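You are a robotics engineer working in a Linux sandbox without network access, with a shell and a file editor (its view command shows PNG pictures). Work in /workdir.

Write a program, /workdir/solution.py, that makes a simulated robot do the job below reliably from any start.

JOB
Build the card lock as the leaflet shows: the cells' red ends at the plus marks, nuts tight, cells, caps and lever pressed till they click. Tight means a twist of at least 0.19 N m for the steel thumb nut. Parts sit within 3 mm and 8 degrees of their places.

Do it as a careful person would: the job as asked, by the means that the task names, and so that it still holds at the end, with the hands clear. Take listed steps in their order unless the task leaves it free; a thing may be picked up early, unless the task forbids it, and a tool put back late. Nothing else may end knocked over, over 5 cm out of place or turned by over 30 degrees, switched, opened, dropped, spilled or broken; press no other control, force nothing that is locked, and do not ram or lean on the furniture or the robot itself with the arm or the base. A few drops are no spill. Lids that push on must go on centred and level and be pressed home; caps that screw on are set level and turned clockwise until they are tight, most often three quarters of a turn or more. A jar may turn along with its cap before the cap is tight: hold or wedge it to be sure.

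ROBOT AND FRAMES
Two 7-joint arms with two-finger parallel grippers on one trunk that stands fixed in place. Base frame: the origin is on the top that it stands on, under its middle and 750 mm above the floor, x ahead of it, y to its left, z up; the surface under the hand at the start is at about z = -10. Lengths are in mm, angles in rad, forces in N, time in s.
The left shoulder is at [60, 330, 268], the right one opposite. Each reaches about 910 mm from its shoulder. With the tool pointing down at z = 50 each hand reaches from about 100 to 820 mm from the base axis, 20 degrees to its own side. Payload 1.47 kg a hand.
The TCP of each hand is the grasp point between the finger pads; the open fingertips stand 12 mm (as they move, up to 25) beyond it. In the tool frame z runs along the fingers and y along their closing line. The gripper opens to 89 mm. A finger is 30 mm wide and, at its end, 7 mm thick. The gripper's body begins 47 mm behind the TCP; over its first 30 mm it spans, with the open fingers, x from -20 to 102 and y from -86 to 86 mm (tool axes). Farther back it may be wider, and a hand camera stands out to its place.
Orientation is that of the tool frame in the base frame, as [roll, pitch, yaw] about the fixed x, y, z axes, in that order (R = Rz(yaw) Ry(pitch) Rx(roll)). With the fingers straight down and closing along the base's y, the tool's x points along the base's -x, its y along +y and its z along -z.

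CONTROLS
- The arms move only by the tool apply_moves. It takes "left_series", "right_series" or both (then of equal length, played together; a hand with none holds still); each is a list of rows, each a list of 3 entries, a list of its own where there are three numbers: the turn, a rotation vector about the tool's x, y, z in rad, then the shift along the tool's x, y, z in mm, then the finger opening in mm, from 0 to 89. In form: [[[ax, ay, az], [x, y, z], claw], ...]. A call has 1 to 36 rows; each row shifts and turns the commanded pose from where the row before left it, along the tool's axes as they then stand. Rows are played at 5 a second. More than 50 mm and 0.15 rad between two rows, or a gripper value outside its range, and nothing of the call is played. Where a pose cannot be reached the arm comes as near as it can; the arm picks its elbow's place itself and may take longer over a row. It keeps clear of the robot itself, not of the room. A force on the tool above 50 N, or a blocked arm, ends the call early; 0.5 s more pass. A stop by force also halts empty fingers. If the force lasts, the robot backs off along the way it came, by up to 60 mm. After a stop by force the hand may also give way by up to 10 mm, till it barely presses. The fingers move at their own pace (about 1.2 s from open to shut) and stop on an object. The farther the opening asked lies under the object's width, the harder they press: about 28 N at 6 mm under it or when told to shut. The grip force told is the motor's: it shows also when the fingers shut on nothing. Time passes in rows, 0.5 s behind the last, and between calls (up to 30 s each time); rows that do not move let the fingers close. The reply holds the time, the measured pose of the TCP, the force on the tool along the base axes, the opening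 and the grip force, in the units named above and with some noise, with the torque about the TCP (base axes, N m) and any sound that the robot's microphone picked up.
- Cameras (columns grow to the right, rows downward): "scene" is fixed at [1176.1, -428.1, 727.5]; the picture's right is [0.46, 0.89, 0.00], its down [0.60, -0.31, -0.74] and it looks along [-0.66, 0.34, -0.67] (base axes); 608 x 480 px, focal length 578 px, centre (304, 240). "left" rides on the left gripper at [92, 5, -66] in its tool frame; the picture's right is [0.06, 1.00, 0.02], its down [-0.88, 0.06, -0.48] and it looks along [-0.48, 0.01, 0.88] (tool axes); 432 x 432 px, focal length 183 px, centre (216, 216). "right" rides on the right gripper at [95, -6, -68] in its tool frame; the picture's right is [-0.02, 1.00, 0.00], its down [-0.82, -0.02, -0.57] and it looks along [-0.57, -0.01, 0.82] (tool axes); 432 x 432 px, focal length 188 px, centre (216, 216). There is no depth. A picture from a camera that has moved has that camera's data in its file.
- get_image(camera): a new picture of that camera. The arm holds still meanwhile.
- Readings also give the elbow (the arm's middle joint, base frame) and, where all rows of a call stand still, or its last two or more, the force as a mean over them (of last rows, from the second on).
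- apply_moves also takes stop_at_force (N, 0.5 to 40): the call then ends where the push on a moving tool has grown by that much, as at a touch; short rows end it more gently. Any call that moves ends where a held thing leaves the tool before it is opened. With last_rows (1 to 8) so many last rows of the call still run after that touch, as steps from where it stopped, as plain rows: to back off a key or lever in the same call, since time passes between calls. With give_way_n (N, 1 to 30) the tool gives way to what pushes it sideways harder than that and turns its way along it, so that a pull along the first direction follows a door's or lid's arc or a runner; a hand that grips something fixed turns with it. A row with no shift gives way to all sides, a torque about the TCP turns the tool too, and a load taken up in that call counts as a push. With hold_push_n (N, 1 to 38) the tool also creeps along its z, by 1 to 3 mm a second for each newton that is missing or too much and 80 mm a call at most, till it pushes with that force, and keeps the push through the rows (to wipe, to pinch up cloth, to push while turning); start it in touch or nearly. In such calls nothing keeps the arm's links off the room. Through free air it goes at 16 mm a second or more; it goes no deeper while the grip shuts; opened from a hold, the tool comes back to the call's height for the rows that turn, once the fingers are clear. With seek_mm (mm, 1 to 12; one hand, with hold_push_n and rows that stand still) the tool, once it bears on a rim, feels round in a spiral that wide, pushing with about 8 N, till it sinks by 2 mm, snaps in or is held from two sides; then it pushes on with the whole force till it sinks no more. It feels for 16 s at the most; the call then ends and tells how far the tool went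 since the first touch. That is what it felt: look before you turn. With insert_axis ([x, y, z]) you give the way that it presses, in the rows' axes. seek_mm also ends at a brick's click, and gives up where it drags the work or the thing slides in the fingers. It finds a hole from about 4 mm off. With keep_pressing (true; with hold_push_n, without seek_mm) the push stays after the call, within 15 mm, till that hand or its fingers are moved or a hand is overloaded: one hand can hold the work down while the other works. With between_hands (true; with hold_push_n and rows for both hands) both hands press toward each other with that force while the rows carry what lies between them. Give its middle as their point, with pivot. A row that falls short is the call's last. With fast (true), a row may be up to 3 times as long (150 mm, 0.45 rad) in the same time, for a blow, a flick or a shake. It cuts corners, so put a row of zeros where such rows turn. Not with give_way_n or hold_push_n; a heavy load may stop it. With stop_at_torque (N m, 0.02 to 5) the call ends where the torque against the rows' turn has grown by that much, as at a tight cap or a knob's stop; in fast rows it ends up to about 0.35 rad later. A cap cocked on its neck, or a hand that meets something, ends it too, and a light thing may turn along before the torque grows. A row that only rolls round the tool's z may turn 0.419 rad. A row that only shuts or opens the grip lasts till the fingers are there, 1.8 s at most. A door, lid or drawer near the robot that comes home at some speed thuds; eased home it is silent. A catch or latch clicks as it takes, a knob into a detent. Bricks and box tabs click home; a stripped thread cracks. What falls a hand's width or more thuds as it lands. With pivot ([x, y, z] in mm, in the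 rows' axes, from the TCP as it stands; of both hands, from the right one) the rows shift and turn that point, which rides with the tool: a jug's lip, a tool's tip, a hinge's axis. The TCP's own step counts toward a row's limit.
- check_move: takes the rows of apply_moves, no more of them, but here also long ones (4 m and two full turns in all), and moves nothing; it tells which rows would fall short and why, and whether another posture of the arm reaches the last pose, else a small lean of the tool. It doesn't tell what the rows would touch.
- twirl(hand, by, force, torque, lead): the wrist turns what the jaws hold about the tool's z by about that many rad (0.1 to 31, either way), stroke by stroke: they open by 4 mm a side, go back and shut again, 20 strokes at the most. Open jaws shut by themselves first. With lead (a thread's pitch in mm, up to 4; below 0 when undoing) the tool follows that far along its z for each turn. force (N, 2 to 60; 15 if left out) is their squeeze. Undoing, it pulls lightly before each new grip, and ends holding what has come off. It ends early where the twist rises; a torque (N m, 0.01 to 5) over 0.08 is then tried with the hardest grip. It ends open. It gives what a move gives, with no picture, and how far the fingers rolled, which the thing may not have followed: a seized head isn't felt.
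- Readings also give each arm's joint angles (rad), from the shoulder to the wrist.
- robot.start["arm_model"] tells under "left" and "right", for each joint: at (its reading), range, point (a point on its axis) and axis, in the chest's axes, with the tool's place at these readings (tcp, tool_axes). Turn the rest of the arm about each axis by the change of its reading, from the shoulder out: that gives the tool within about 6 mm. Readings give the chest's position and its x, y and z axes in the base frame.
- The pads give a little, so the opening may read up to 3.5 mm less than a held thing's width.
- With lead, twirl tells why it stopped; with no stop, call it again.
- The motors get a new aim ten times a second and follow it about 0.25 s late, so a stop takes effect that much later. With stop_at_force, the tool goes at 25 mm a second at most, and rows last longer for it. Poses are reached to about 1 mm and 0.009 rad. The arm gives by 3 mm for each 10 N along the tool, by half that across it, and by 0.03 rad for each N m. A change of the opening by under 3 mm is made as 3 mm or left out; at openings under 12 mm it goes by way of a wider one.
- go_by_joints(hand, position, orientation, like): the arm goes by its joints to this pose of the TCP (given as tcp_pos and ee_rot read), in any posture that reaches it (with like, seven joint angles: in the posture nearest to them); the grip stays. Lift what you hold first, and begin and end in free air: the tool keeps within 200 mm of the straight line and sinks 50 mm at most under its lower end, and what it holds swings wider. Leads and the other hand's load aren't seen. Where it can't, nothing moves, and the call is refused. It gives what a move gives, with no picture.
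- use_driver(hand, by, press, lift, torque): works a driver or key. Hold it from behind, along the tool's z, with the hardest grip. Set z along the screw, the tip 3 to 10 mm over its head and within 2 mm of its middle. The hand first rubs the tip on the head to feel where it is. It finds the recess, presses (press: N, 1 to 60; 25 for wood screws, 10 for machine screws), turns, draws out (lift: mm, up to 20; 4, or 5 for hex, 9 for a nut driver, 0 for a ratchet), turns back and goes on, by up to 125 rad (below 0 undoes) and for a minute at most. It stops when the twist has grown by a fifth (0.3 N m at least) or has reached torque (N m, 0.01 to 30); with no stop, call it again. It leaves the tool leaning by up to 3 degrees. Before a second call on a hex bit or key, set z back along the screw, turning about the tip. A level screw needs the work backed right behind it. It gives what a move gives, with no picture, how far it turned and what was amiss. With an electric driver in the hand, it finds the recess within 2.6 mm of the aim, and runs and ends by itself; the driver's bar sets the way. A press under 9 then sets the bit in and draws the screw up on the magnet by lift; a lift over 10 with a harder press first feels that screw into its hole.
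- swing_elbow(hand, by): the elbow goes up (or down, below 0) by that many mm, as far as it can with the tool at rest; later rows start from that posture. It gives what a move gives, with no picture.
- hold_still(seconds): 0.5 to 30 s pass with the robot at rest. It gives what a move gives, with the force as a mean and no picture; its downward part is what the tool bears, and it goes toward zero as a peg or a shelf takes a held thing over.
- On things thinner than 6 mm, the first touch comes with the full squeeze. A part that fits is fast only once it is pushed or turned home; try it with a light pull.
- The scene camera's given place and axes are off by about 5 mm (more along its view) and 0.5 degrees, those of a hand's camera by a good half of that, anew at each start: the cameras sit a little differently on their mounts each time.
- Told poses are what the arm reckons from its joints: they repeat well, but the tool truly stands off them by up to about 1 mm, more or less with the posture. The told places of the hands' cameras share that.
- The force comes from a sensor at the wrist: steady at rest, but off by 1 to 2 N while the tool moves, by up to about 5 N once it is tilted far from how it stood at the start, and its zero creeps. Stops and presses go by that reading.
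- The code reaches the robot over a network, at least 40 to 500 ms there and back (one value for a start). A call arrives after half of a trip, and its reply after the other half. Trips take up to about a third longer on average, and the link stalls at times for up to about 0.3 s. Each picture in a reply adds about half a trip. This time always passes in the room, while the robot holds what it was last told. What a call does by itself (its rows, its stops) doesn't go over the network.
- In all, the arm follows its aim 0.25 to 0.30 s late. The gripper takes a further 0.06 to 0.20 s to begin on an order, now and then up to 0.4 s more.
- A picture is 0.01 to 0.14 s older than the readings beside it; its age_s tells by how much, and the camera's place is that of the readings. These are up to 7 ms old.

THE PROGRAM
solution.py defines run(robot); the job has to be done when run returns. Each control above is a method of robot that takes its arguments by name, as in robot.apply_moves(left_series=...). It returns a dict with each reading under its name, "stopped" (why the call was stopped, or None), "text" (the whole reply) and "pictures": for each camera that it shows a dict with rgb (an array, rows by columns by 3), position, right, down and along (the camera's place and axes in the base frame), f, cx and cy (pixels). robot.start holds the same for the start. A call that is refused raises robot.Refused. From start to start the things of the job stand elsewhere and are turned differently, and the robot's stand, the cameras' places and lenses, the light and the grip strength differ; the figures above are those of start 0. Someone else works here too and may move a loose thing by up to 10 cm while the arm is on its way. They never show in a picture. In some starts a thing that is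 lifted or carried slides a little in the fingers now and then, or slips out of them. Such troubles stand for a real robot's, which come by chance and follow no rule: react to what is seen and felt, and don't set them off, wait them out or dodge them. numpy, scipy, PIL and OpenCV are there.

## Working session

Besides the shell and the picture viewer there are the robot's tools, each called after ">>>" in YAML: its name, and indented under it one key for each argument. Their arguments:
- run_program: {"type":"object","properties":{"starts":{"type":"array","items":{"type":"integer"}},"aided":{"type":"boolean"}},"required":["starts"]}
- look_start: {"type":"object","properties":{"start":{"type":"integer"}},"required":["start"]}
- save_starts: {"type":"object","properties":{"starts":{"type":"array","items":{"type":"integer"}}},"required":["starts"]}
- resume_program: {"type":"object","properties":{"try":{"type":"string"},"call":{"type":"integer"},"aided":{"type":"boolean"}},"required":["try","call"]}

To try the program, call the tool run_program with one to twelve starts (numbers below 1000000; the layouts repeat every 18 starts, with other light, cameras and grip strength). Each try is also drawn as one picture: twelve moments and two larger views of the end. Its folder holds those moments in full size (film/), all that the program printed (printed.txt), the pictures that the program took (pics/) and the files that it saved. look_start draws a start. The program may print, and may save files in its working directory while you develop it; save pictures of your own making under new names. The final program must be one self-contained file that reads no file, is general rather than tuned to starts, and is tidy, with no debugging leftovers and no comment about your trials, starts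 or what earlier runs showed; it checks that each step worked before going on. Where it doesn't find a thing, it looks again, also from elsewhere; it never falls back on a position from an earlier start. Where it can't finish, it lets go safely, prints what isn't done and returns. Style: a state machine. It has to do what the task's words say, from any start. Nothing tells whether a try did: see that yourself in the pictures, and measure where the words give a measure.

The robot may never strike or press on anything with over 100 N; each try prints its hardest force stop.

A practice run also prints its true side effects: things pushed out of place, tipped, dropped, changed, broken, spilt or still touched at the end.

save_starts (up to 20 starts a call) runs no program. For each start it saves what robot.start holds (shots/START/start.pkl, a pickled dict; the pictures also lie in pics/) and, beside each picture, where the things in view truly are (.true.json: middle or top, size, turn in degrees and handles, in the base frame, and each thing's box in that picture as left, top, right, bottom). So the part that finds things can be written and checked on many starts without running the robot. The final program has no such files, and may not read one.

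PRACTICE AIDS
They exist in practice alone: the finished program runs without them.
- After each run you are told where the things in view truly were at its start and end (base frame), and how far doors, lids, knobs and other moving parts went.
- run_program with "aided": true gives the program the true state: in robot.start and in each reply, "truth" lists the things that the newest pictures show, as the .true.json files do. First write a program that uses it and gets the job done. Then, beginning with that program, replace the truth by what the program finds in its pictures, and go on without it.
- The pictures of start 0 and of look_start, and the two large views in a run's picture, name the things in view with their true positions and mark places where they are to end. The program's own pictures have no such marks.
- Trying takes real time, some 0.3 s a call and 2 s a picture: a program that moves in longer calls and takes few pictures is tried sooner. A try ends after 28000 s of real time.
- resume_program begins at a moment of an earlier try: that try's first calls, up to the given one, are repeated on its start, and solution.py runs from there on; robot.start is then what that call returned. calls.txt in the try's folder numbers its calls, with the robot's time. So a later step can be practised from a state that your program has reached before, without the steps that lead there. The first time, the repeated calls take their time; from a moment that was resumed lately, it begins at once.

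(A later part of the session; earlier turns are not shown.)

View /workdir/v/a.png

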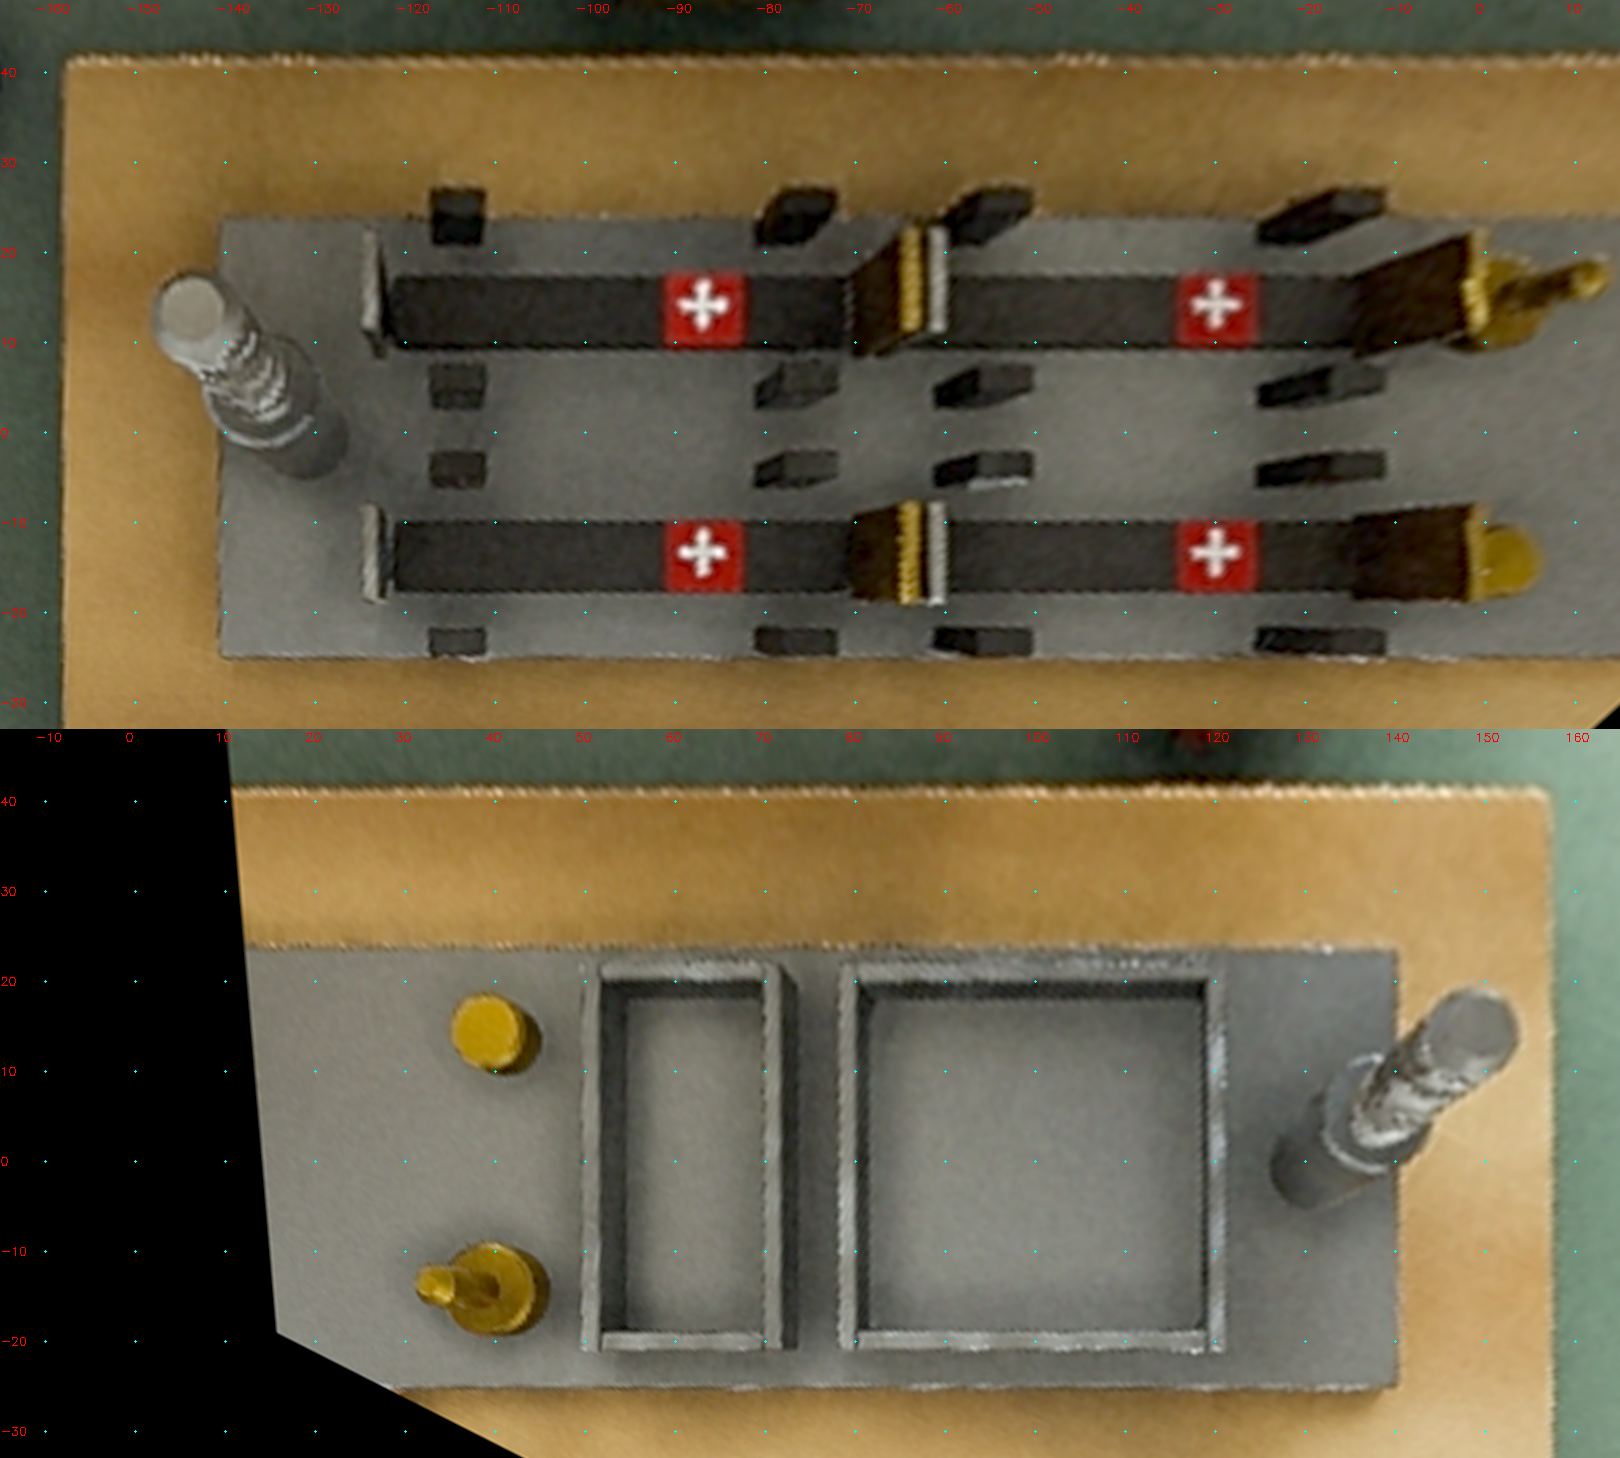

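View /workdir/v/b.png

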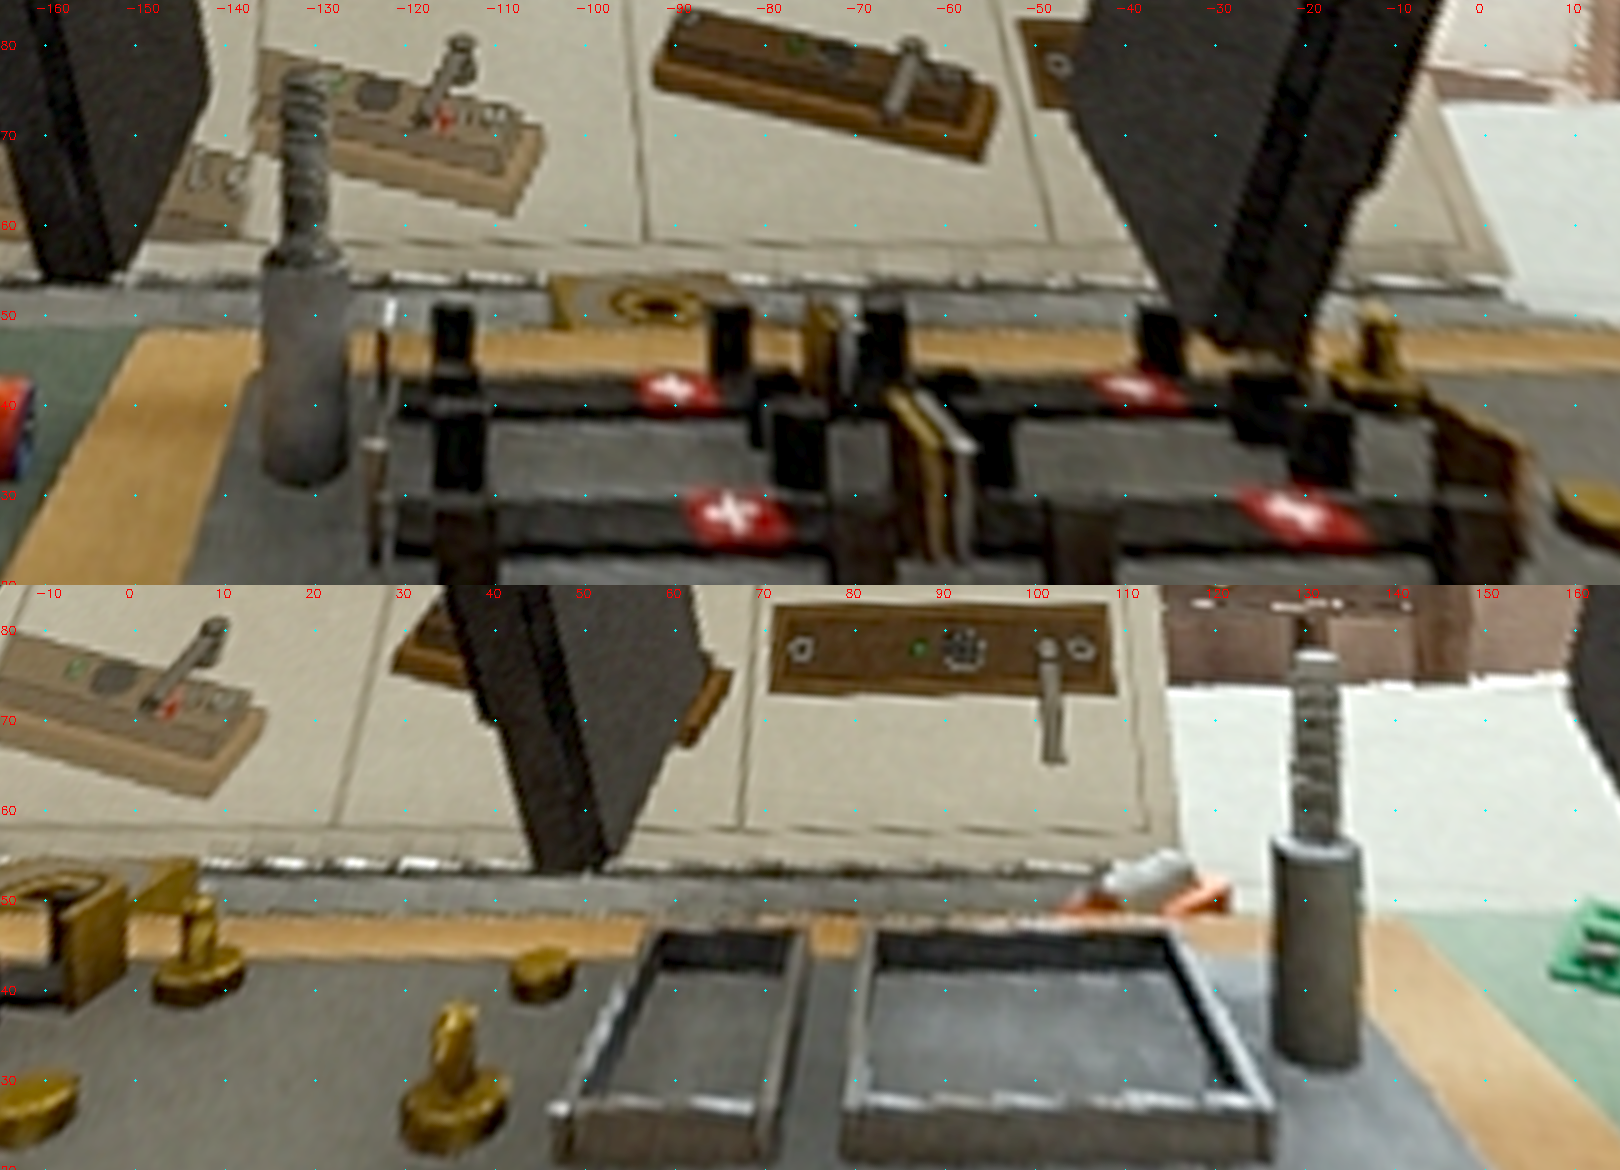

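```bash
mkdir -p /workdir/src; cd /workdir; cat > src/a_geom.py <<'E'
"""Builds the card lock that the leaflet shows, with two arms and their hand cameras.

Lengths are in mm, angles in rad, forces in N. A pose is a 4 x 4 matrix.
"""
import itertools
from dataclasses import dataclass, field

import cv2
import numpy as np
from scipy import ndimage
from scipy.spatial.transform import Rotation

# ---------------------------------------------------------------------------
# Poses
# ---------------------------------------------------------------------------

X, Y, Z = np.eye(3)
ORIGIN = np.zeros(3)


def shift(x, y=None, z=None):
    """The pose that shifts by a vector, or by x, y and z."""
    pose = np.eye(4)
    pose[:3, 3] = x if y is None else (x, y, z)
    return pose


def turn(vector):
    """The pose that turns by a rotation vector."""
    pose = np.eye(4)
    pose[:3, :3] = cv2.Rodrigues(np.asarray(vector, float))[0]
    return pose


def frame(x, y, z, origin):
    pose = np.eye(4)
    pose[:3] = np.column_stack([x, y, z, origin])
    return pose


def inverse(pose):
    return frame(*pose[:3, :3], -pose[:3, :3].T @ pose[:3, 3])


def place(pose, points):
    """Points given in the pose's frame, as seen from outside it."""
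    return np.asarray(points, float) @ pose[:3, :3].T + pose[:3, 3]


def rotvec(pose):
    return Rotation.from_matrix(pose[:3, :3]).as_rotvec()


def swing(pose, vector, about=None):
    """The pose turned by an outer rotation vector about a point, by default its own origin."""
    about = pose[:3, 3] if about is None else about
    return shift(about) @ turn(vector) @ shift(-about) @ pose


def length(vectors):
    return np.linalg.norm(vectors, axis=-1)


def unit(vectors):
    return vectors / np.maximum(length(vectors), 1e-9)[..., None]


def arc(a, b):
    """The rotation vector that takes direction a to direction b the shortest way."""
    axis = np.cross(a, b)
    if length(axis) < 1e-9:
        return ORIGIN if a @ b > 0 else np.pi * across(a)[0]
    return unit(axis) * np.arctan2(length(axis), a @ b)


def across(axis):
    """Two unit vectors square to an axis and to each other."""
    first = unit(np.cross(axis, X if abs(axis[0]) < 0.8 else Y))
    return first, np.cross(axis, first)


def skew(v):
    return np.array([[0, -v[2], v[1]], [v[2], 0, -v[0]], [-v[1], v[0], 0]])


def spaced(low, high, step):
    """The middles of equal pieces, each about a step long, between two values."""
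    count = max(1, round((high - low) / step))
    return low + (np.arange(count) + 0.5) * (high - low) / count


def fan(count, whole=2 * np.pi):
    return np.arange(count) * whole / count

E
cat > src/b_solid.py <<'E'

# ---------------------------------------------------------------------------
# Shapes made of convex solids
# ---------------------------------------------------------------------------

EDGE_STEP = 1.5
SKIN_STEP = 3.0


@dataclass
class Solid:
    """A convex body. A flat one is a print or a hole on another's face."""
    planes: np.ndarray
    edges: np.ndarray
    tangents: np.ndarray
    skin: np.ndarray
    paint: str
    barrel: tuple = None
    flat: bool = False


def box(middle, size, paint):
    middle, half = np.array(middle, float), np.array(size) / 2
    axes = np.eye(3)
    planes = [[*(sign * axes[i]), sign * middle[i] + half[i]] for i in range(3) for sign in (-1, 1)]
    edges, tangents, skin = [], [], []
    for i, j, k in ((0, 1, 2), (1, 2, 0), (2, 0, 1)):
        if half[i] > 1:
            run = spaced(-half[i] + 0.7, half[i] - 0.7, max(EDGE_STEP, half[i] / 30))
            for a, b in itertools.product({-half[j], half[j]}, {-half[k], half[k]}):
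                edges += list(middle + a * axes[j] + b * axes[k] + np.outer(run, axes[i]))
                tangents += [axes[i]] * len(run)
        grid = [spaced(-half[n], half[n], max(SKIN_STEP, half[n] / 25)) for n in (j, k)]
        skin += [middle + a * axes[i] + b * axes[j] + c * axes[k]
                 for a, b, c in itertools.product({-half[i], half[i]}, *grid)]
    return Solid(np.array(planes), np.array(edges), np.array(tangents), np.array(skin), paint,
                 flat=half.min() == 0)


def rod(foot, axis, height, radius, paint, top_radius=None):
    """A cylinder or blunt cone; a disc where it has no height."""
    foot = np.array(foot, float)
    top_radius = radius if top_radius is None else top_radius
    slope = (radius - top_radius) / height if height else 0.0
    u, v = across(axis)

    def spokes(count):
        return np.outer(np.cos(fan(count)), u) + np.outer(np.sin(fan(count)), v)

    def ring(level, r, step):
        return foot + level * axis + r * spokes(max(8, round(2 * np.pi * r / step)))

    normals = unit(spokes(16) + slope * axis)
    planes = np.vstack([np.c_[normals, (normals * (foot + 0.99 * radius * spokes(16))).sum(1)],
                        [*-axis, -axis @ foot], [*axis, axis @ foot + height]])
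    ends = {0.0: radius, float(height): top_radius}.items()
    edges = np.vstack([ring(level, r, EDGE_STEP) for level, r in ends])
    skin = [ring(level, r, SKIN_STEP) for level, rim in ends for r in spaced(0, rim, SKIN_STEP)]
    if height:
        skin += [ring(level, radius - slope * level, SKIN_STEP) for level in spaced(0, height, SKIN_STEP)]
    return Solid(planes, edges, unit(np.cross(axis, edges - foot)), np.vstack(skin), paint,
                 (foot, axis, height, radius, slope) if height > 2 else None, flat=not height)


def disc(middle, radius, paint, axis=Z):
    return rod(middle, axis, 0, radius, paint)


class Shape:
    """A thing's outline and painted skin, at the size that its kit has."""

    def __init__(self, solids, scale=1.0):
        bodies = [s for s in solids if not s.flat]
        self.scale = scale
        self.planes = (np.vstack([s.planes for s in bodies]) * [1, 1, 1, scale]).astype(np.float32)
        self.firsts = np.cumsum([0] + [len(s.planes) for s in bodies[:-1]])
        self.barrels = [s.barrel for s in bodies if s.barrel]
        self.edges = np.vstack([s.edges for s in solids]) * scale
        self.tangents = np.vstack([s.tangents for s in solids])
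        skin, paints = [], []
        for n, solid in enumerate(solids):
            bare = np.ones(len(solid.skin), bool)
            for other in solids[n + 1:] + ([] if solid.flat else solids[:n]):
                bare &= (solid.skin @ other.planes[:, :3].T - other.planes[:, 3]).max(1) > 0.4
            skin.append(solid.skin[bare])
            paints += [solid.paint] * bare.sum()
        self.skin, self.paints = np.vstack(skin) * scale, np.array(paints)
        self.hull = np.vstack([self.skin, self.edges[::2]])
        self.low, self.high = self.edges.min(0), self.edges.max(0)
        self.middle = (self.low + self.high) / 2
        self.radius = length(self.edges - self.middle).max()

    def gap(self, points):
        """About how far each point lies outside the shape; below 0 inside."""
        heights = self.planes[:, :3] @ points.T.astype(np.float32) - self.planes[:, 3:]
        return np.maximum.reduceat(heights, self.firsts).min(0)

    def hides(self, points, eye, grown=-0.3):
        """For each point, whether the shape lies between it and the eye."""
        normals = self.planes[:, :3]
        room = self.planes[:, 3:] + np.float32(grown) - normals @ points.T.astype(np.float32)
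        rate = normals @ (eye - points).T.astype(np.float32)
        cross = room / np.where(rate == 0, np.float32(1e-9), rate)
        enter = np.maximum.reduceat(np.where(rate < 0, cross, 0), self.firsts)
        leave = np.minimum.reduceat(np.where(rate >= 0, cross, 1), self.firsts)
        return (np.maximum(enter, 0) < np.minimum(leave, 1)).any(0)

    def outline(self, eye):
        """The points and directions of the edges that show from an eye."""
        points, tangents = [self.edges], [self.tangents]
        for foot, axis, height, radius, slope in self.barrels:
            sideways = np.cross(axis, eye / self.scale - foot)
            cosine = radius / max(length(sideways), 1e-6)
            if cosine < 0.9:
                levels = spaced(0.5, height - 0.5, EDGE_STEP)[:, None]
                for sign in (-1, 1):
                    spoke = cosine * np.cross(unit(sideways), axis) + sign * np.sqrt(1 - cosine ** 2) * unit(sideways)
                    points.append((foot + levels * axis + (radius - slope * levels) * spoke) * self.scale)
                    tangents.append(np.tile(unit(axis - slope * spoke), (len(levels), 1)))
        points, tangents = np.vstack(points), np.vstack(tangents)
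        shows = ~self.hides(points, eye)
        return points[shows], tangents[shows]

E
cat > dev/vis0.py <<'E'
exec(open('/workdir/src/a_geom.py').read()); exec(open('/workdir/src/b_solid.py').read())
import pickle
np.set_printoptions(precision=2,suppress=True,linewidth=200)
class View:
    def __init__(s,c,fix):
        s.rgb=c['rgb']; s.img=cv2.GaussianBlur(c['rgb'].astype(np.float32),(0,0),0.6); s.f=c['f']; s.c=np.array([c['cx'],c['cy']])-.5
        s.told=frame(c['right'],c['down'],c['along'],c['position']); s.fix=fix; s.raw=c
    @property
    def pose(s): return s.told@s.fix[0]
    def project(s,P):
        d=place(inverse(s.pose),P); return d[...,:2]/np.maximum(d[...,2:],1)*s.f+s.c
def match(v,P,Tn,sig):
    uv=v.project(P); t=v.project(P+.5*Tn)-uv; n=unit(t[:,::-1]*[1,-1])
    ks=np.arange(-int(4*sig+3),int(4*sig+3)+1)*.5
    prof=cv2.remap(v.img,(uv[:,None]+ks[:,None]*n[:,None]).astype(np.float32),None,cv2.INTER_CUBIC,borderMode=cv2.BORDER_REPLICATE)
    g=length(prof[:,2:]-prof[:,:-2])/(prof.mean((1,2))[:,None]+20)
    pk=(g[:,1:-1]>g[:,2:])&(g[:,1:-1]>=g[:,:-2]); k=ks[2:-2]
    sc=pk*g[:,1:-1]*np.exp(-.5*(k/sig)**2); j=sc.argmax(1); i=np.arange(len(j))
    a,b,c=g[i,j],g[i,j+1],g[i,j+2]; d=k[j]+.25*(a-c)/np.minimum(a-2*b+c,-1e-6)*pk[i,j]
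    w=b**2/(b**2+.1**2)*pk[i,j]*((uv>3)&(uv<428)).all(1)*(uv[:,1]<330)
    return uv,n,d,w
def pose6(x): return shift(x[:3])@turn(np.array(x[3:6])/100)
def draw(v,shape,T,k=4,pad=12):
    P,_=shape.outline(place(inverse(T),v.pose[:3,3])); uv=v.project(place(T,P)); uv=uv[((uv>0)&(uv<432)).all(1)]
    lo=uv.min(0)-pad;hi=uv.max(0)+pad
    if k>50: sz=(k,k); m=(lo+hi)/2; k=k/(hi-lo).max(); lo=m-sz[0]/2/k
    else: sz=tuple(((hi-lo)*k).astype(int))
    im=cv2.warpAffine(v.rgb[...,::-1],np.array([[k,0,-k*lo[0]],[0,k,-k*lo[1]]]),sz,flags=cv2.INTER_CUBIC); im=(255*(im/255.)**.7).astype(np.uint8)
    for u in (uv-lo)*k: cv2.circle(im,tuple((u*16).astype(int)),14,(255,0,255),-1,cv2.LINE_AA,4)
    return im
def sheet(ims,cols,name):
    H=max(i.shape[0] for i in ims);W=max(i.shape[1] for i in ims)
    ims=[cv2.copyMakeBorder(i,0,H-i.shape[0],0,W-i.shape[1],0) for i in ims]
    while len(ims)%cols: ims.append(ims[0]*0)
    cv2.imwrite(name,np.vstack([np.hstack(ims[i:i+cols]) for i in range(0,len(ims),cols)]))
def allpts(shape,eye):
    h=shape.hides; shape.hides=lambda p,e: np.zeros(len(p),bool); P,Tn=shape.outline(eye); del shape.hides
    return P,Tn
def fitdims(build,D,free,sets,sigs,prior=2.0):
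    """sets: dict(views,T,scale,fix,psig(6),cal,ssig)"""
    D=dict(D);D0=dict(D)
    for sig in sigs:
        nd=len(free); N=nd+13*len(sets); H=np.zeros((N,N)); g=np.zeros(N); tot=[]
        sol=build(**D); sols=[build(**{**D,k:D[k]+1e-3}) for k in free]
        for si,S in enumerate(sets):
            sh=Shape(sol,S['scale']); shs=[Shape(s,S['scale']) for s in sols]; T=S['T']; o=nd+13*si
            for v in S['views']:
                eye=place(inverse(T),v.pose[:3,3]); P,Tn=allpts(sh,eye); ok=~sh.hides(P,eye)
                uv,n,d,w=match(v,place(T,P[ok]),Tn[ok]@T[:3,:3].T,sig); w=w/(1+(d/(.6*sig))**2)**2
                J=np.zeros((len(d),N)); f=lambda Q:((v.project(Q)-uv)*n).sum(1)/1e-3
                for k,s2 in enumerate(shs):
                    Q=allpts(s2,eye)[0]
                    if Q.shape==P.shape and np.abs(Q-P).max()<.1: J[:,k]=f(place(T,Q[ok]))
                W=place(T,P[ok])
                for k in range(6):
                    e=np.eye(6)[k]*1e-3; J[:,o+k]=f(place(T@pose6(e),P[ok]))
                    J[:,o+6+k]=f(place(v.pose@inverse(pose6(e))@inverse(v.pose),W))
                J[:,o+12]=f(place(T,P[ok]*(1+1e-5)))
                H+=(J*w[:,None]).T@J; g+=J.T@(w*d); tot.append(np.sqrt((w*d*d).sum()/(w.sum()+1e-9)))
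            pr=np.r_[S['psig'],[10 if S.get('cal') else 1e-6]*6,S.get('ssig',1e-6)]
            H[np.arange(o,o+13),np.arange(o,o+13)]+=1/pr**2
        for k,nm in enumerate(free): H[k,k]+=1/prior**2; g[k]+=(D0[nm]-D[nm])/prior**2
        x=np.linalg.solve(H,g)*1.4
        for k,nm in enumerate(free): D[nm]+=x[k]
        for si,S in enumerate(sets):
            o=nd+13*si; S['T']=S['T']@pose6(x[o:o+6]); S['fix'][0]=S['fix'][0]@pose6(x[o+6:o+12]); S['scale']*=1+x[o+12]/100
    print('rms',np.mean(tot).round(3),{k:round(float(D[k]),2) for k in free})
    return D
E
sed -i 's/itertools.product({-half\[j\], half\[j\]}, {-half\[k\], half\[k\]})/itertools.product(sides[j], sides[k])/; s/itertools.product({-half\[i\], half\[i\]}, \*grid)/itertools.product(sides[i], *grid)/; s/^    edges, tangents, skin = \[\], \[\], \[\]/    sides = [(-h, h) if h else (0,) for h in half]\n&/' src/b_solid.py
cat > dev/fitch.py <<'E'
exec(open('/workdir/dev/vis0.py').read())
def chassis(wl,ww,wh,pl,pw,ph,bx0,bx1,by,bl,bw,bh,mx,ms,cx,cy,ct,ch,tx,tw,th,px,py,pdx,padh,pinr,pinh,mox,mol,cax,cal,pkw,pkh,pkt,sx,sh,sr,tr):
    S=[box((0,0,wh/2),(wl,ww,wh),'wood'),box((0,0,(wh+ph)/2),(pl,pw,ph-wh),'steel')]
    for x in (bx0,bx1):
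        for y in (-by,by):
            S+=[box((x,y,(ph+bh)/2),(bl,bw,bh-ph),'black'),box((x+mx,y,bh),(ms,bw,0),'red')]
            S+=[box((x+a*cx,y+b*cy,(ph+ch)/2),(6,ct,ch-ph),'black') for a in(-1,1) for b in(-1,1)]
            S+=[box((x+a*tx,y,(ph+th)/2),(1.4,tw,th-ph),'brass') for a in(-1,1)]
    for a in(-1,1):
        S+=[rod((px+a*pdx,-a*py,ph),Z,padh-ph,5,'brass'),rod((px+a*pdx,-a*py,padh),Z,pinh-padh,pinr,'brass'),rod((px+a*pdx,a*py,ph),Z,padh-ph,4,'brass')]
        S+=[rod((a*sx,0,ph),Z,sh-ph,sr,'steel'),rod((a*sx,0,sh),Z,77-sh,tr,'steel')]
        for x,l in((mox,mol),(cax,cal)):
            S+=[box((x+a*(l+pkt)/2,0,(ph+pkh)/2),(pkt,pkw+2*pkt,pkh-ph),'steel'),box((x,a*(pkw+pkt)/2,(ph+pkh)/2),(l+2*pkt,pkt,pkh-ph),'steel')]
    return S
D=dict(wl=320,ww=90,wh=30,pl=283,pw=50,ph=32.1,bx0=-96,bx1=-40,by=13.5,bl=50,bw=8,bh=35,mx=9,ms=9,cx=18,cy=9,ct=2.5,ch=41,tx=26.7,tw=10,th=46,px=20,py=14,pdx=20,padh=34.1,pinr=2,pinh=41,mox=63,mol=17.5,cax=100,cal=37.5,pkw=37.5,pkh=37,pkt=2.1,sx=131,sh=56,sr=5,tr=3)
if __name__=='__main__':
  sets=[]
  for run,x,yaw in (('008_start2',[-2.314,1.416,0.867,0.474,0.405,0.172],-86.75),('008_start13',[-3.7,0,-1.5,-.27,-.26,.56],-88)):
    L=pickle.load(open(f'runs/{run}/log.pkl','rb')); fix=[pose6(x)]
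    ch=[t for t in L[0]['truth'] if t['name']=='lock chassis'][0]
    sets.append(dict(views=[View(c,fix) for c in L if c['tag']=='chassis'],fix=fix,T=shift(*ch['centre'][:2],ch['foot_top_z'][0])@turn(Z*np.radians(yaw)),scale=ch['size'][0]/320,psig=[10,10,10,1e-6,1e-6,10],cal=1,ssig=1))
  fitdims(chassis,D,[],sets,[3,3,2,2,1.5,1,1])
  D=fitdims(chassis,D,[k for k in D if k not in('wl','wh')],sets,[1.5,1.2,1,1,.8,.8])
  for S in sets: print(S['T'][:3,3],np.degrees(rotvec(S['T'])),S['scale']*320,S['fix'][0][:3,3],rotvec(S['fix'][0])*100)
  pickle.dump([{k:S[k] for k in('T','fix','scale')} for S in sets],open('dev/cal.pkl','wb'))
  S=sets[0]; sh=Shape(chassis(**D),S['scale'])
  sheet([draw(S['views'][i],sh,S['T'],4) for i in(16,18,21)],1,'v/a.png')
E
export OMP_NUM_THREADS=1; time python3 dev/fitch.py
```

```text
rms 0.35 {}
rms 0.27 {'ww': 89.24, 'pl': 282.32, 'pw': 49.78, 'ph': 33.07, 'bx0': -96.46, 'bx1': -40.15, 'by': 13.56, 'bl': 49.92, 'bw': 7.99, 'bh': 34.78, 'mx': 8.97, 'ms': 8.41, 'cx': 18.1, 'cy': 9.14, 'ct': 2.79, 'ch': 41.58, 'tx': 26.81, 'tw': 9.79, 'th': 44.8, 'px': 20.1, 'py': 14.08, 'pdx': 20.78, 'padh': 33.96, 'pinr': 1.75, 'pinh': 41.26, 'mox': 63.33, 'mol': 17.69, 'cax': 100.46, 'cal': 37.7, 'pkw': 37.73, 'pkh': 38.2, 'pkt': 1.59, 'sx': 131.52, 'sh': 56.03, 'sr': 4.81, 'tr': 2.88}
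[ 401.2  -106.97   11.81] [ -0.    -0.   -86.71] 310.86017583458374 [-2.33  1.65  0.63] [0.48 0.44 0.15]
[407.91 -10.59  10.18] [  0.     0.   -87.57] 295.5888889334234 [-3.5  -1.4   1.12] [-1.07 -0.44  0.14]
real	0m45.666s
user	0m43.570s
sys	0m2.062s
```

View /workdir/v/a.png

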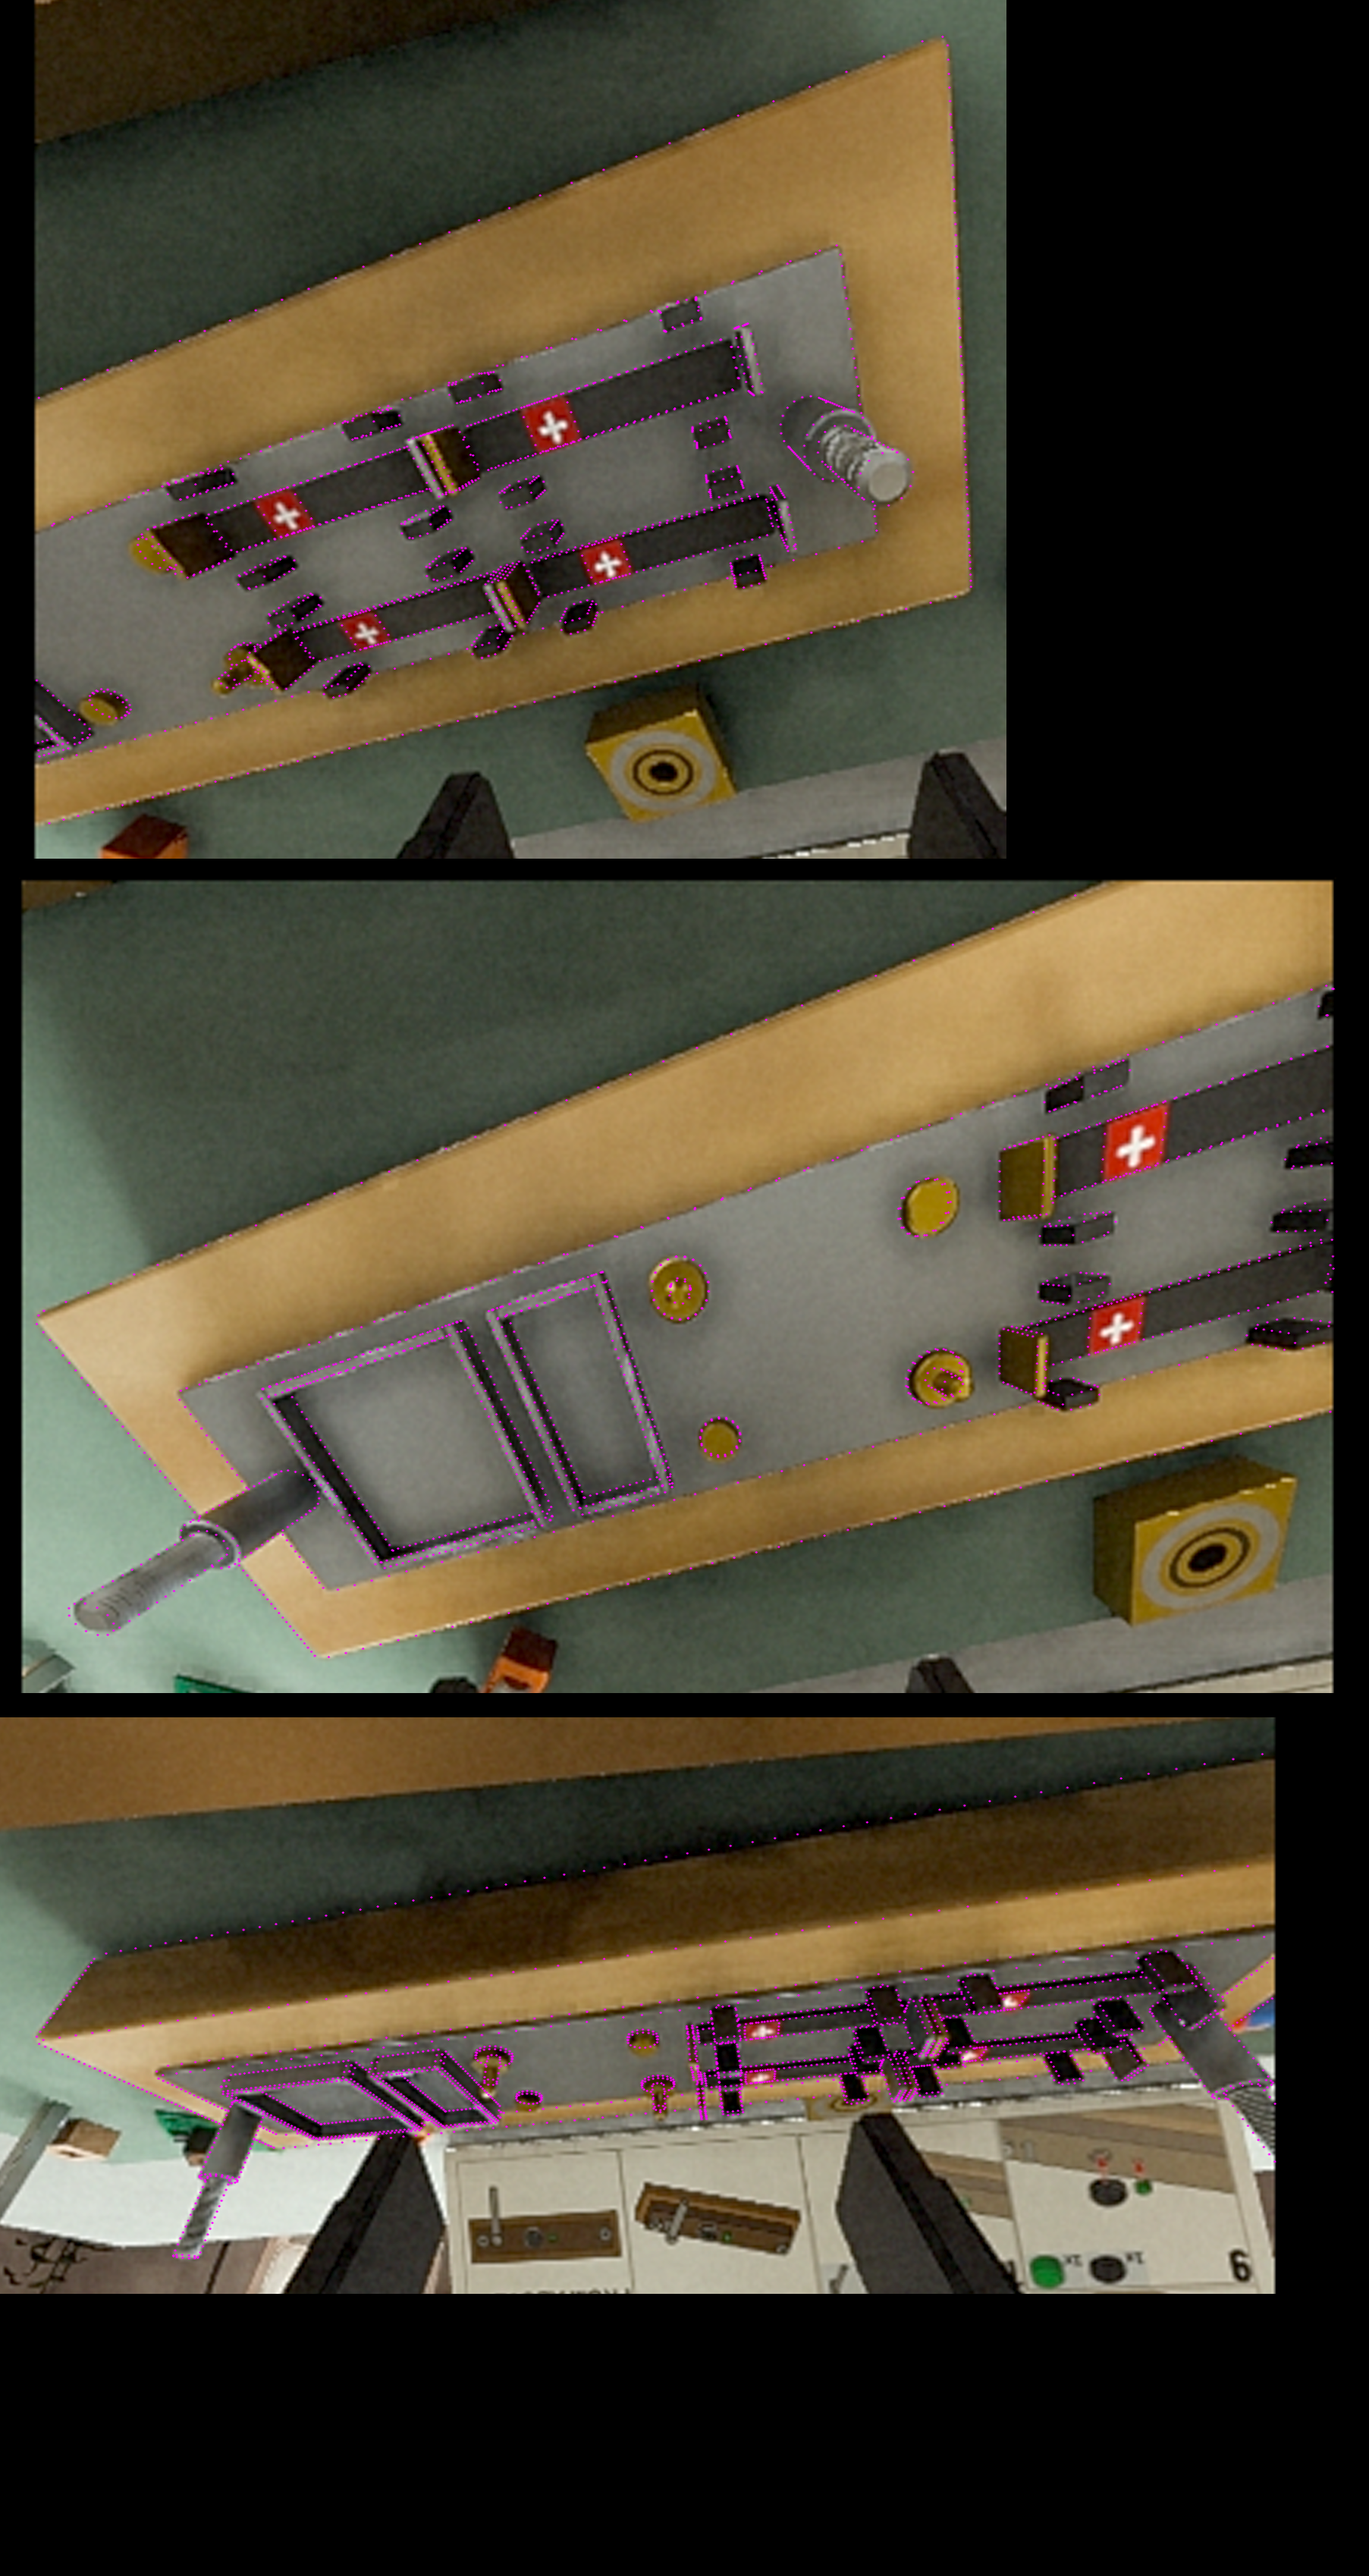

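```bash
cd /workdir; export OMP_NUM_THREADS=1; sed -i "s/^D=dict(wl=320,ww=90,wh=30,pl=283,pw=50,ph=32.1/D=dict(wl=318.8,ww=88.9,wh=30.3,pl=281.3,pw=49.5,ph=33.1/; s/padh=34.1/padh=34.9/; s/pkh=37,pkt=2.1/pkh=38.8,pkt=1.6/; s/not in('wl','wh')/not in('bx0','cax','ph')/" dev/fitch.py; python3 dev/fitch.py
cat > dev/fitp.py <<'E'
exec(open('/workdir/dev/vis0.py').read())
import sys
M={
'spring cassette':(lambda w,h,r1,r2,r3,r4,r5:[box((0,0,h/2),(w,w,h),'brass')]+[disc((0,0,h),r,'x') for r in(r1,r2,r3,r4,r5)],dict(w=36,h=16,r1=16.5,r2=12.5,r3=9.5,r4=8,r5=4.5)),
'clutch motor':(lambda w,l,h,r,cl,cz:[box((0,0,h/2),(w,l,h),'o'),rod((0,-cl/2,cz),Y,cl,r,'s')],dict(w=16,l=36,h=16,r=5.3,cl=24,cz=16)),
'reader circuit':(lambda l,w,t,b,h,r1,r2,hx,hy,hr,cx,cy,cd,cl,cw,ch:[box((0,0,t/2),(l,w,t),'g'),box((0,0,(h+t)/2),(b,b,h-t),'k'),disc((0,0,h),r1,'c'),disc((0,0,h),r2,'c')]+[disc((a*hx,-a*hy,t),hr,'x') for a in(-1,1)]+[box((a*cx,a*(cy+k*cd),t+ch/2),(cl,cw,ch),'k') for a in(-1,1) for k in(-1,0,1)],dict(l=54,w=42,t=1.8,b=22,h=16,r1=10,r2=6.5,hx=21,hy=14,hr=2.7,cx=20,cy=7,cd=7,cl=7,cw=4,ch=1.5)),
'square spindle':(lambda w,h:[box((0,0,h/2),(w,w,h),'s')],dict(w=8,h=52)),
'bronze lock cover':(lambda l,w,h,sx,sr,lx,lr,cx,cr,px,pr:[box((0,0,h/2),(l,w,h),'b')]+[disc((x,0,h),r,'k') for x,r in((sx,sr),(-sx,sr),(lx,lr),(cx,cr),(px,pr))],dict(l=290,w=58,h=30,sx=131,sr=4,lx=-20,lr=4.5,cx=20,cr=11,px=100,pr=7)),
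'green signal lens':(lambda r,z0,z1,h,rt:[rod((0,0,0),Z,z0,4,'g'),rod((0,0,z0),Z,z1-z0,r,'g'),rod((0,0,z1),Z,h-z1,r,'g',rt)],dict(r=8,z0=4,z1=12.1,h=14,rt=6.5)),
'round reader cap':(lambda r,z0,z1,h,rt,a,b,c,d,e,f:[rod((0,0,0),Z,z0,10,'g'),rod((0,0,z0),Z,z1-z0,r,'g'),rod((0,0,z1),Z,h-z1,r,'g',rt)]+[disc((0,0,h),q,'x') for q in(a,b,c,d,e,f)],dict(r=20,z0=4,z1=12.1,h=14,rt=17,a=13.7,b=12.3,c=9.7,d=8.3,e=5.2,f=3.8)),
'steel thumb nut':(lambda r,z0,h,hr,cr:[rod((0,0,0),Z,z0,cr,'g'),rod((0,0,z0),Z,h-z0,r,'g'),disc((0,0,h),hr,'k'),disc((0,0,0),hr,'k')],dict(r=13,z0=6,h=15,hr=3.3,cr=7)),
'lock cell':(lambda r,l,rl:[rod((-l/2,0,0),X,l-rl,r,'b'),rod((l/2-rl,0,0),X,rl,r,'r')],dict(r=7.2,l=49,rl=13)),
'door lever':(lambda r,h,hz,hr,l,sr:[rod((0,0,0),Z,h,r,'s'),rod((0,0,hz),-Y,l,hr,'s'),disc((0,0,0),sr,'k')],dict(r=12,h=46,hz=36,hr=9,l=108,sr=6)),
}
cal=pickle.load(open('dev/cal.pkl','rb')); Ls=[pickle.load(open(f'runs/{r}/log.pkl','rb')) for r in('008_start2','008_start13')]
ims=[]
for n,(build,D) in M.items():
    sets=[]
    for k,(L,c) in enumerate(zip(Ls,cal)):
        cs=[x for x in L if x['tag']==n]; t=[t for t in cs[0]['truth'] if t['name']==n][0]
        sh=Shape(build(**D),c['scale']); T=shift(t['centre'])@turn(Z*np.radians(t['yaw']))
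        ps=[3,3,3,1e-6,1e-6,5]
        if n=='door lever':
            if k==0: continue
            T=shift(t['centre'])@turn(Z*np.radians(154+90))@turn(-Y*np.pi/2)
            T2=T@turn(Y*np.pi)
            T=T if T[1,2]>0 else T2; ps=[3,3,3,5,5,5]
        elif t['tilt'] and n!='lock cell': continue
        if n=='lock cell' and k==0: T=T@turn(Z*np.pi*0)
        sets.append(dict(views=[View(x,c['fix']) for x in cs],fix=c['fix'],scale=c['scale'],T=T@shift(-sh.middle),psig=ps,T0=T@shift(-sh.middle)))
    print(n)
    fitdims(build,D,[],sets,[3,2,2,1.5,1,1] if 'lever' in n or 'cover' in n else [1.5,1,1])
    D=fitdims(build,D,[k for k in D if k!='h' or 'lever' in n],sets,[2,1.5,1.2,1,1,.8,.8] if 'cap' not in n else [1,1,.8,.8,.8])
    for S in sets: print('   ',S['T'][:3,3],S['T'][:3,3]-S['T0'][:3,3])
    S=sets[0]; ims+=[draw(S['views'][i],Shape(build(**D),S['scale']),S['T'],370,4) for i in(1,2)]
sheet(ims,5,'v/a.png')
E
python3 dev/fitp.py
```

```text
rms 0.317 {}
rms 0.262 {'wl': 318.41, 'ww': 88.66, 'wh': 30.0, 'pl': 280.86, 'pw': 49.46, 'bx1': -39.97, 'by': 13.49, 'bl': 49.67, 'bw': 7.99, 'bh': 34.62, 'mx': 8.93, 'ms': 8.36, 'cx': 18.0, 'cy': 9.09, 'ct': 2.77, 'ch': 41.48, 'tx': 26.67, 'tw': 9.76, 'th': 44.49, 'px': 20.02, 'py': 14.02, 'pdx': 20.65, 'padh': 34.34, 'pinr': 1.76, 'pinh': 40.53, 'mox': 63.06, 'mol': 17.51, 'cal': 37.34, 'pkw': 37.35, 'pkh': 38.47, 'pkt': 1.68, 'sx': 130.9, 'sh': 55.78, 'sr': 4.81, 'tr': 2.87}
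[ 401.19 -106.96   11.61] [ -0.    -0.   -86.71] 312.3744315334264 [-2.33  1.6   0.7 ] [0.47 0.44 0.15]
[407.92 -10.59  10.32] [  0.     0.   -87.57] 297.09357053057573 [-3.5  -1.21  0.9 ] [-1.05 -0.44  0.15]
spring cassette
rms 0.335 {}
rms 0.213 {'w': 35.71, 'r1': 16.06, 'r2': 11.86, 'r3': 9.42, 'r4': 7.47, 'r5': 4.32}
    [483.03 -30.29  11.71] [ 0.03 -0.29  0.52]
    [ 492.58 -234.25   10.29] [ 0.58  0.75 -0.29]
clutch motor
rms 0.3 {}
rms 0.247 {'w': 15.85, 'l': 35.69, 'r': 5.28, 'cl': 22.52, 'cz': 16.06}
    [ 492.26 -227.85   11.39] [ 0.26 -0.85 -0.22]
    [478.94 -37.29  10.63] [0.94 0.71 0.52]
reader circuit
rms 0.346 {}
rms 0.223 {'l': 54.21, 'w': 42.21, 't': 1.36, 'b': 23.22, 'r1': 10.59, 'r2': 6.79, 'hx': 21.05, 'hy': 13.88, 'hr': 2.69, 'cx': 19.92, 'cy': 7.53, 'cd': 7.04, 'cl': 7.85, 'cw': 6.81, 'ch': 1.81}
    [ 500.13 -334.11   11.54] [ 0.13 -0.11  0.35]
square spindle
rms 0.362 {}
rms 0.219 {'w': 7.57}
    [ 455.21 -380.65   11.76] [-0.79 -0.65  0.14]
    [ 469.26 -311.63    9.1 ] [ 1.26 -0.63 -0.76]
bronze lock cover
rms 0.241 {}
rms 0.164 {'l': 289.32, 'w': 57.97, 'sx': 130.76, 'sr': 3.72, 'lx': -19.89, 'lr': 4.28, 'cx': 20.03, 'cr': 12.07, 'px': 99.9, 'pr': 7.08}
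    [ 287.04 -112.33   11.58] [ 0.04 -0.33  0.22]
green signal lens
rms 0.289 {}
rms 0.218 {'r': 7.99, 'z0': 3.32, 'z1': 11.4, 'rt': 6.12}
    [152.05  69.87   0.28] [ 0.05 -0.13  1.11]
    [283.2  150.05  10.66] [0.2  1.05 0.16]
round reader cap
rms 0.352 {}
rms 0.189 {'r': 19.91, 'z0': 3.52, 'z1': 11.75, 'rt': 17.97, 'a': 13.15, 'b': 11.5, 'c': 9.15, 'd': 7.49, 'e': 5.13, 'f': 3.47}
    [203.18 222.14  11.36] [0.18 0.14 0.19]
    [296.43 348.05  -0.74] [ 0.43  1.05 -0.24]
steel thumb nut
rms 0.309 {}
rms 0.256 {'r': 12.91, 'z0': 5.9, 'hr': 3.25, 'cr': 7.0}
    [301.89 179.11  10.79] [ 0.89  0.11 -0.89]
lock cell
rms 0.344 {}
rms 0.215 {'r': 7.47, 'l': 48.14, 'rl': 13.54}
    [432.29 192.34  18.14] [ 0.29 -1.66  0.14]
    [485.02 259.44  17.6 ] [0.02 0.44 0.6 ]
door lever
rms 0.223 {}
rms 0.19 {'r': 12.06, 'h': 45.59, 'hz': 35.63, 'hr': 9.01, 'l': 105.56, 'sr': 8.55}
    [ 319.5  -307.52   21.52] [0.81 0.21 1.52]
```

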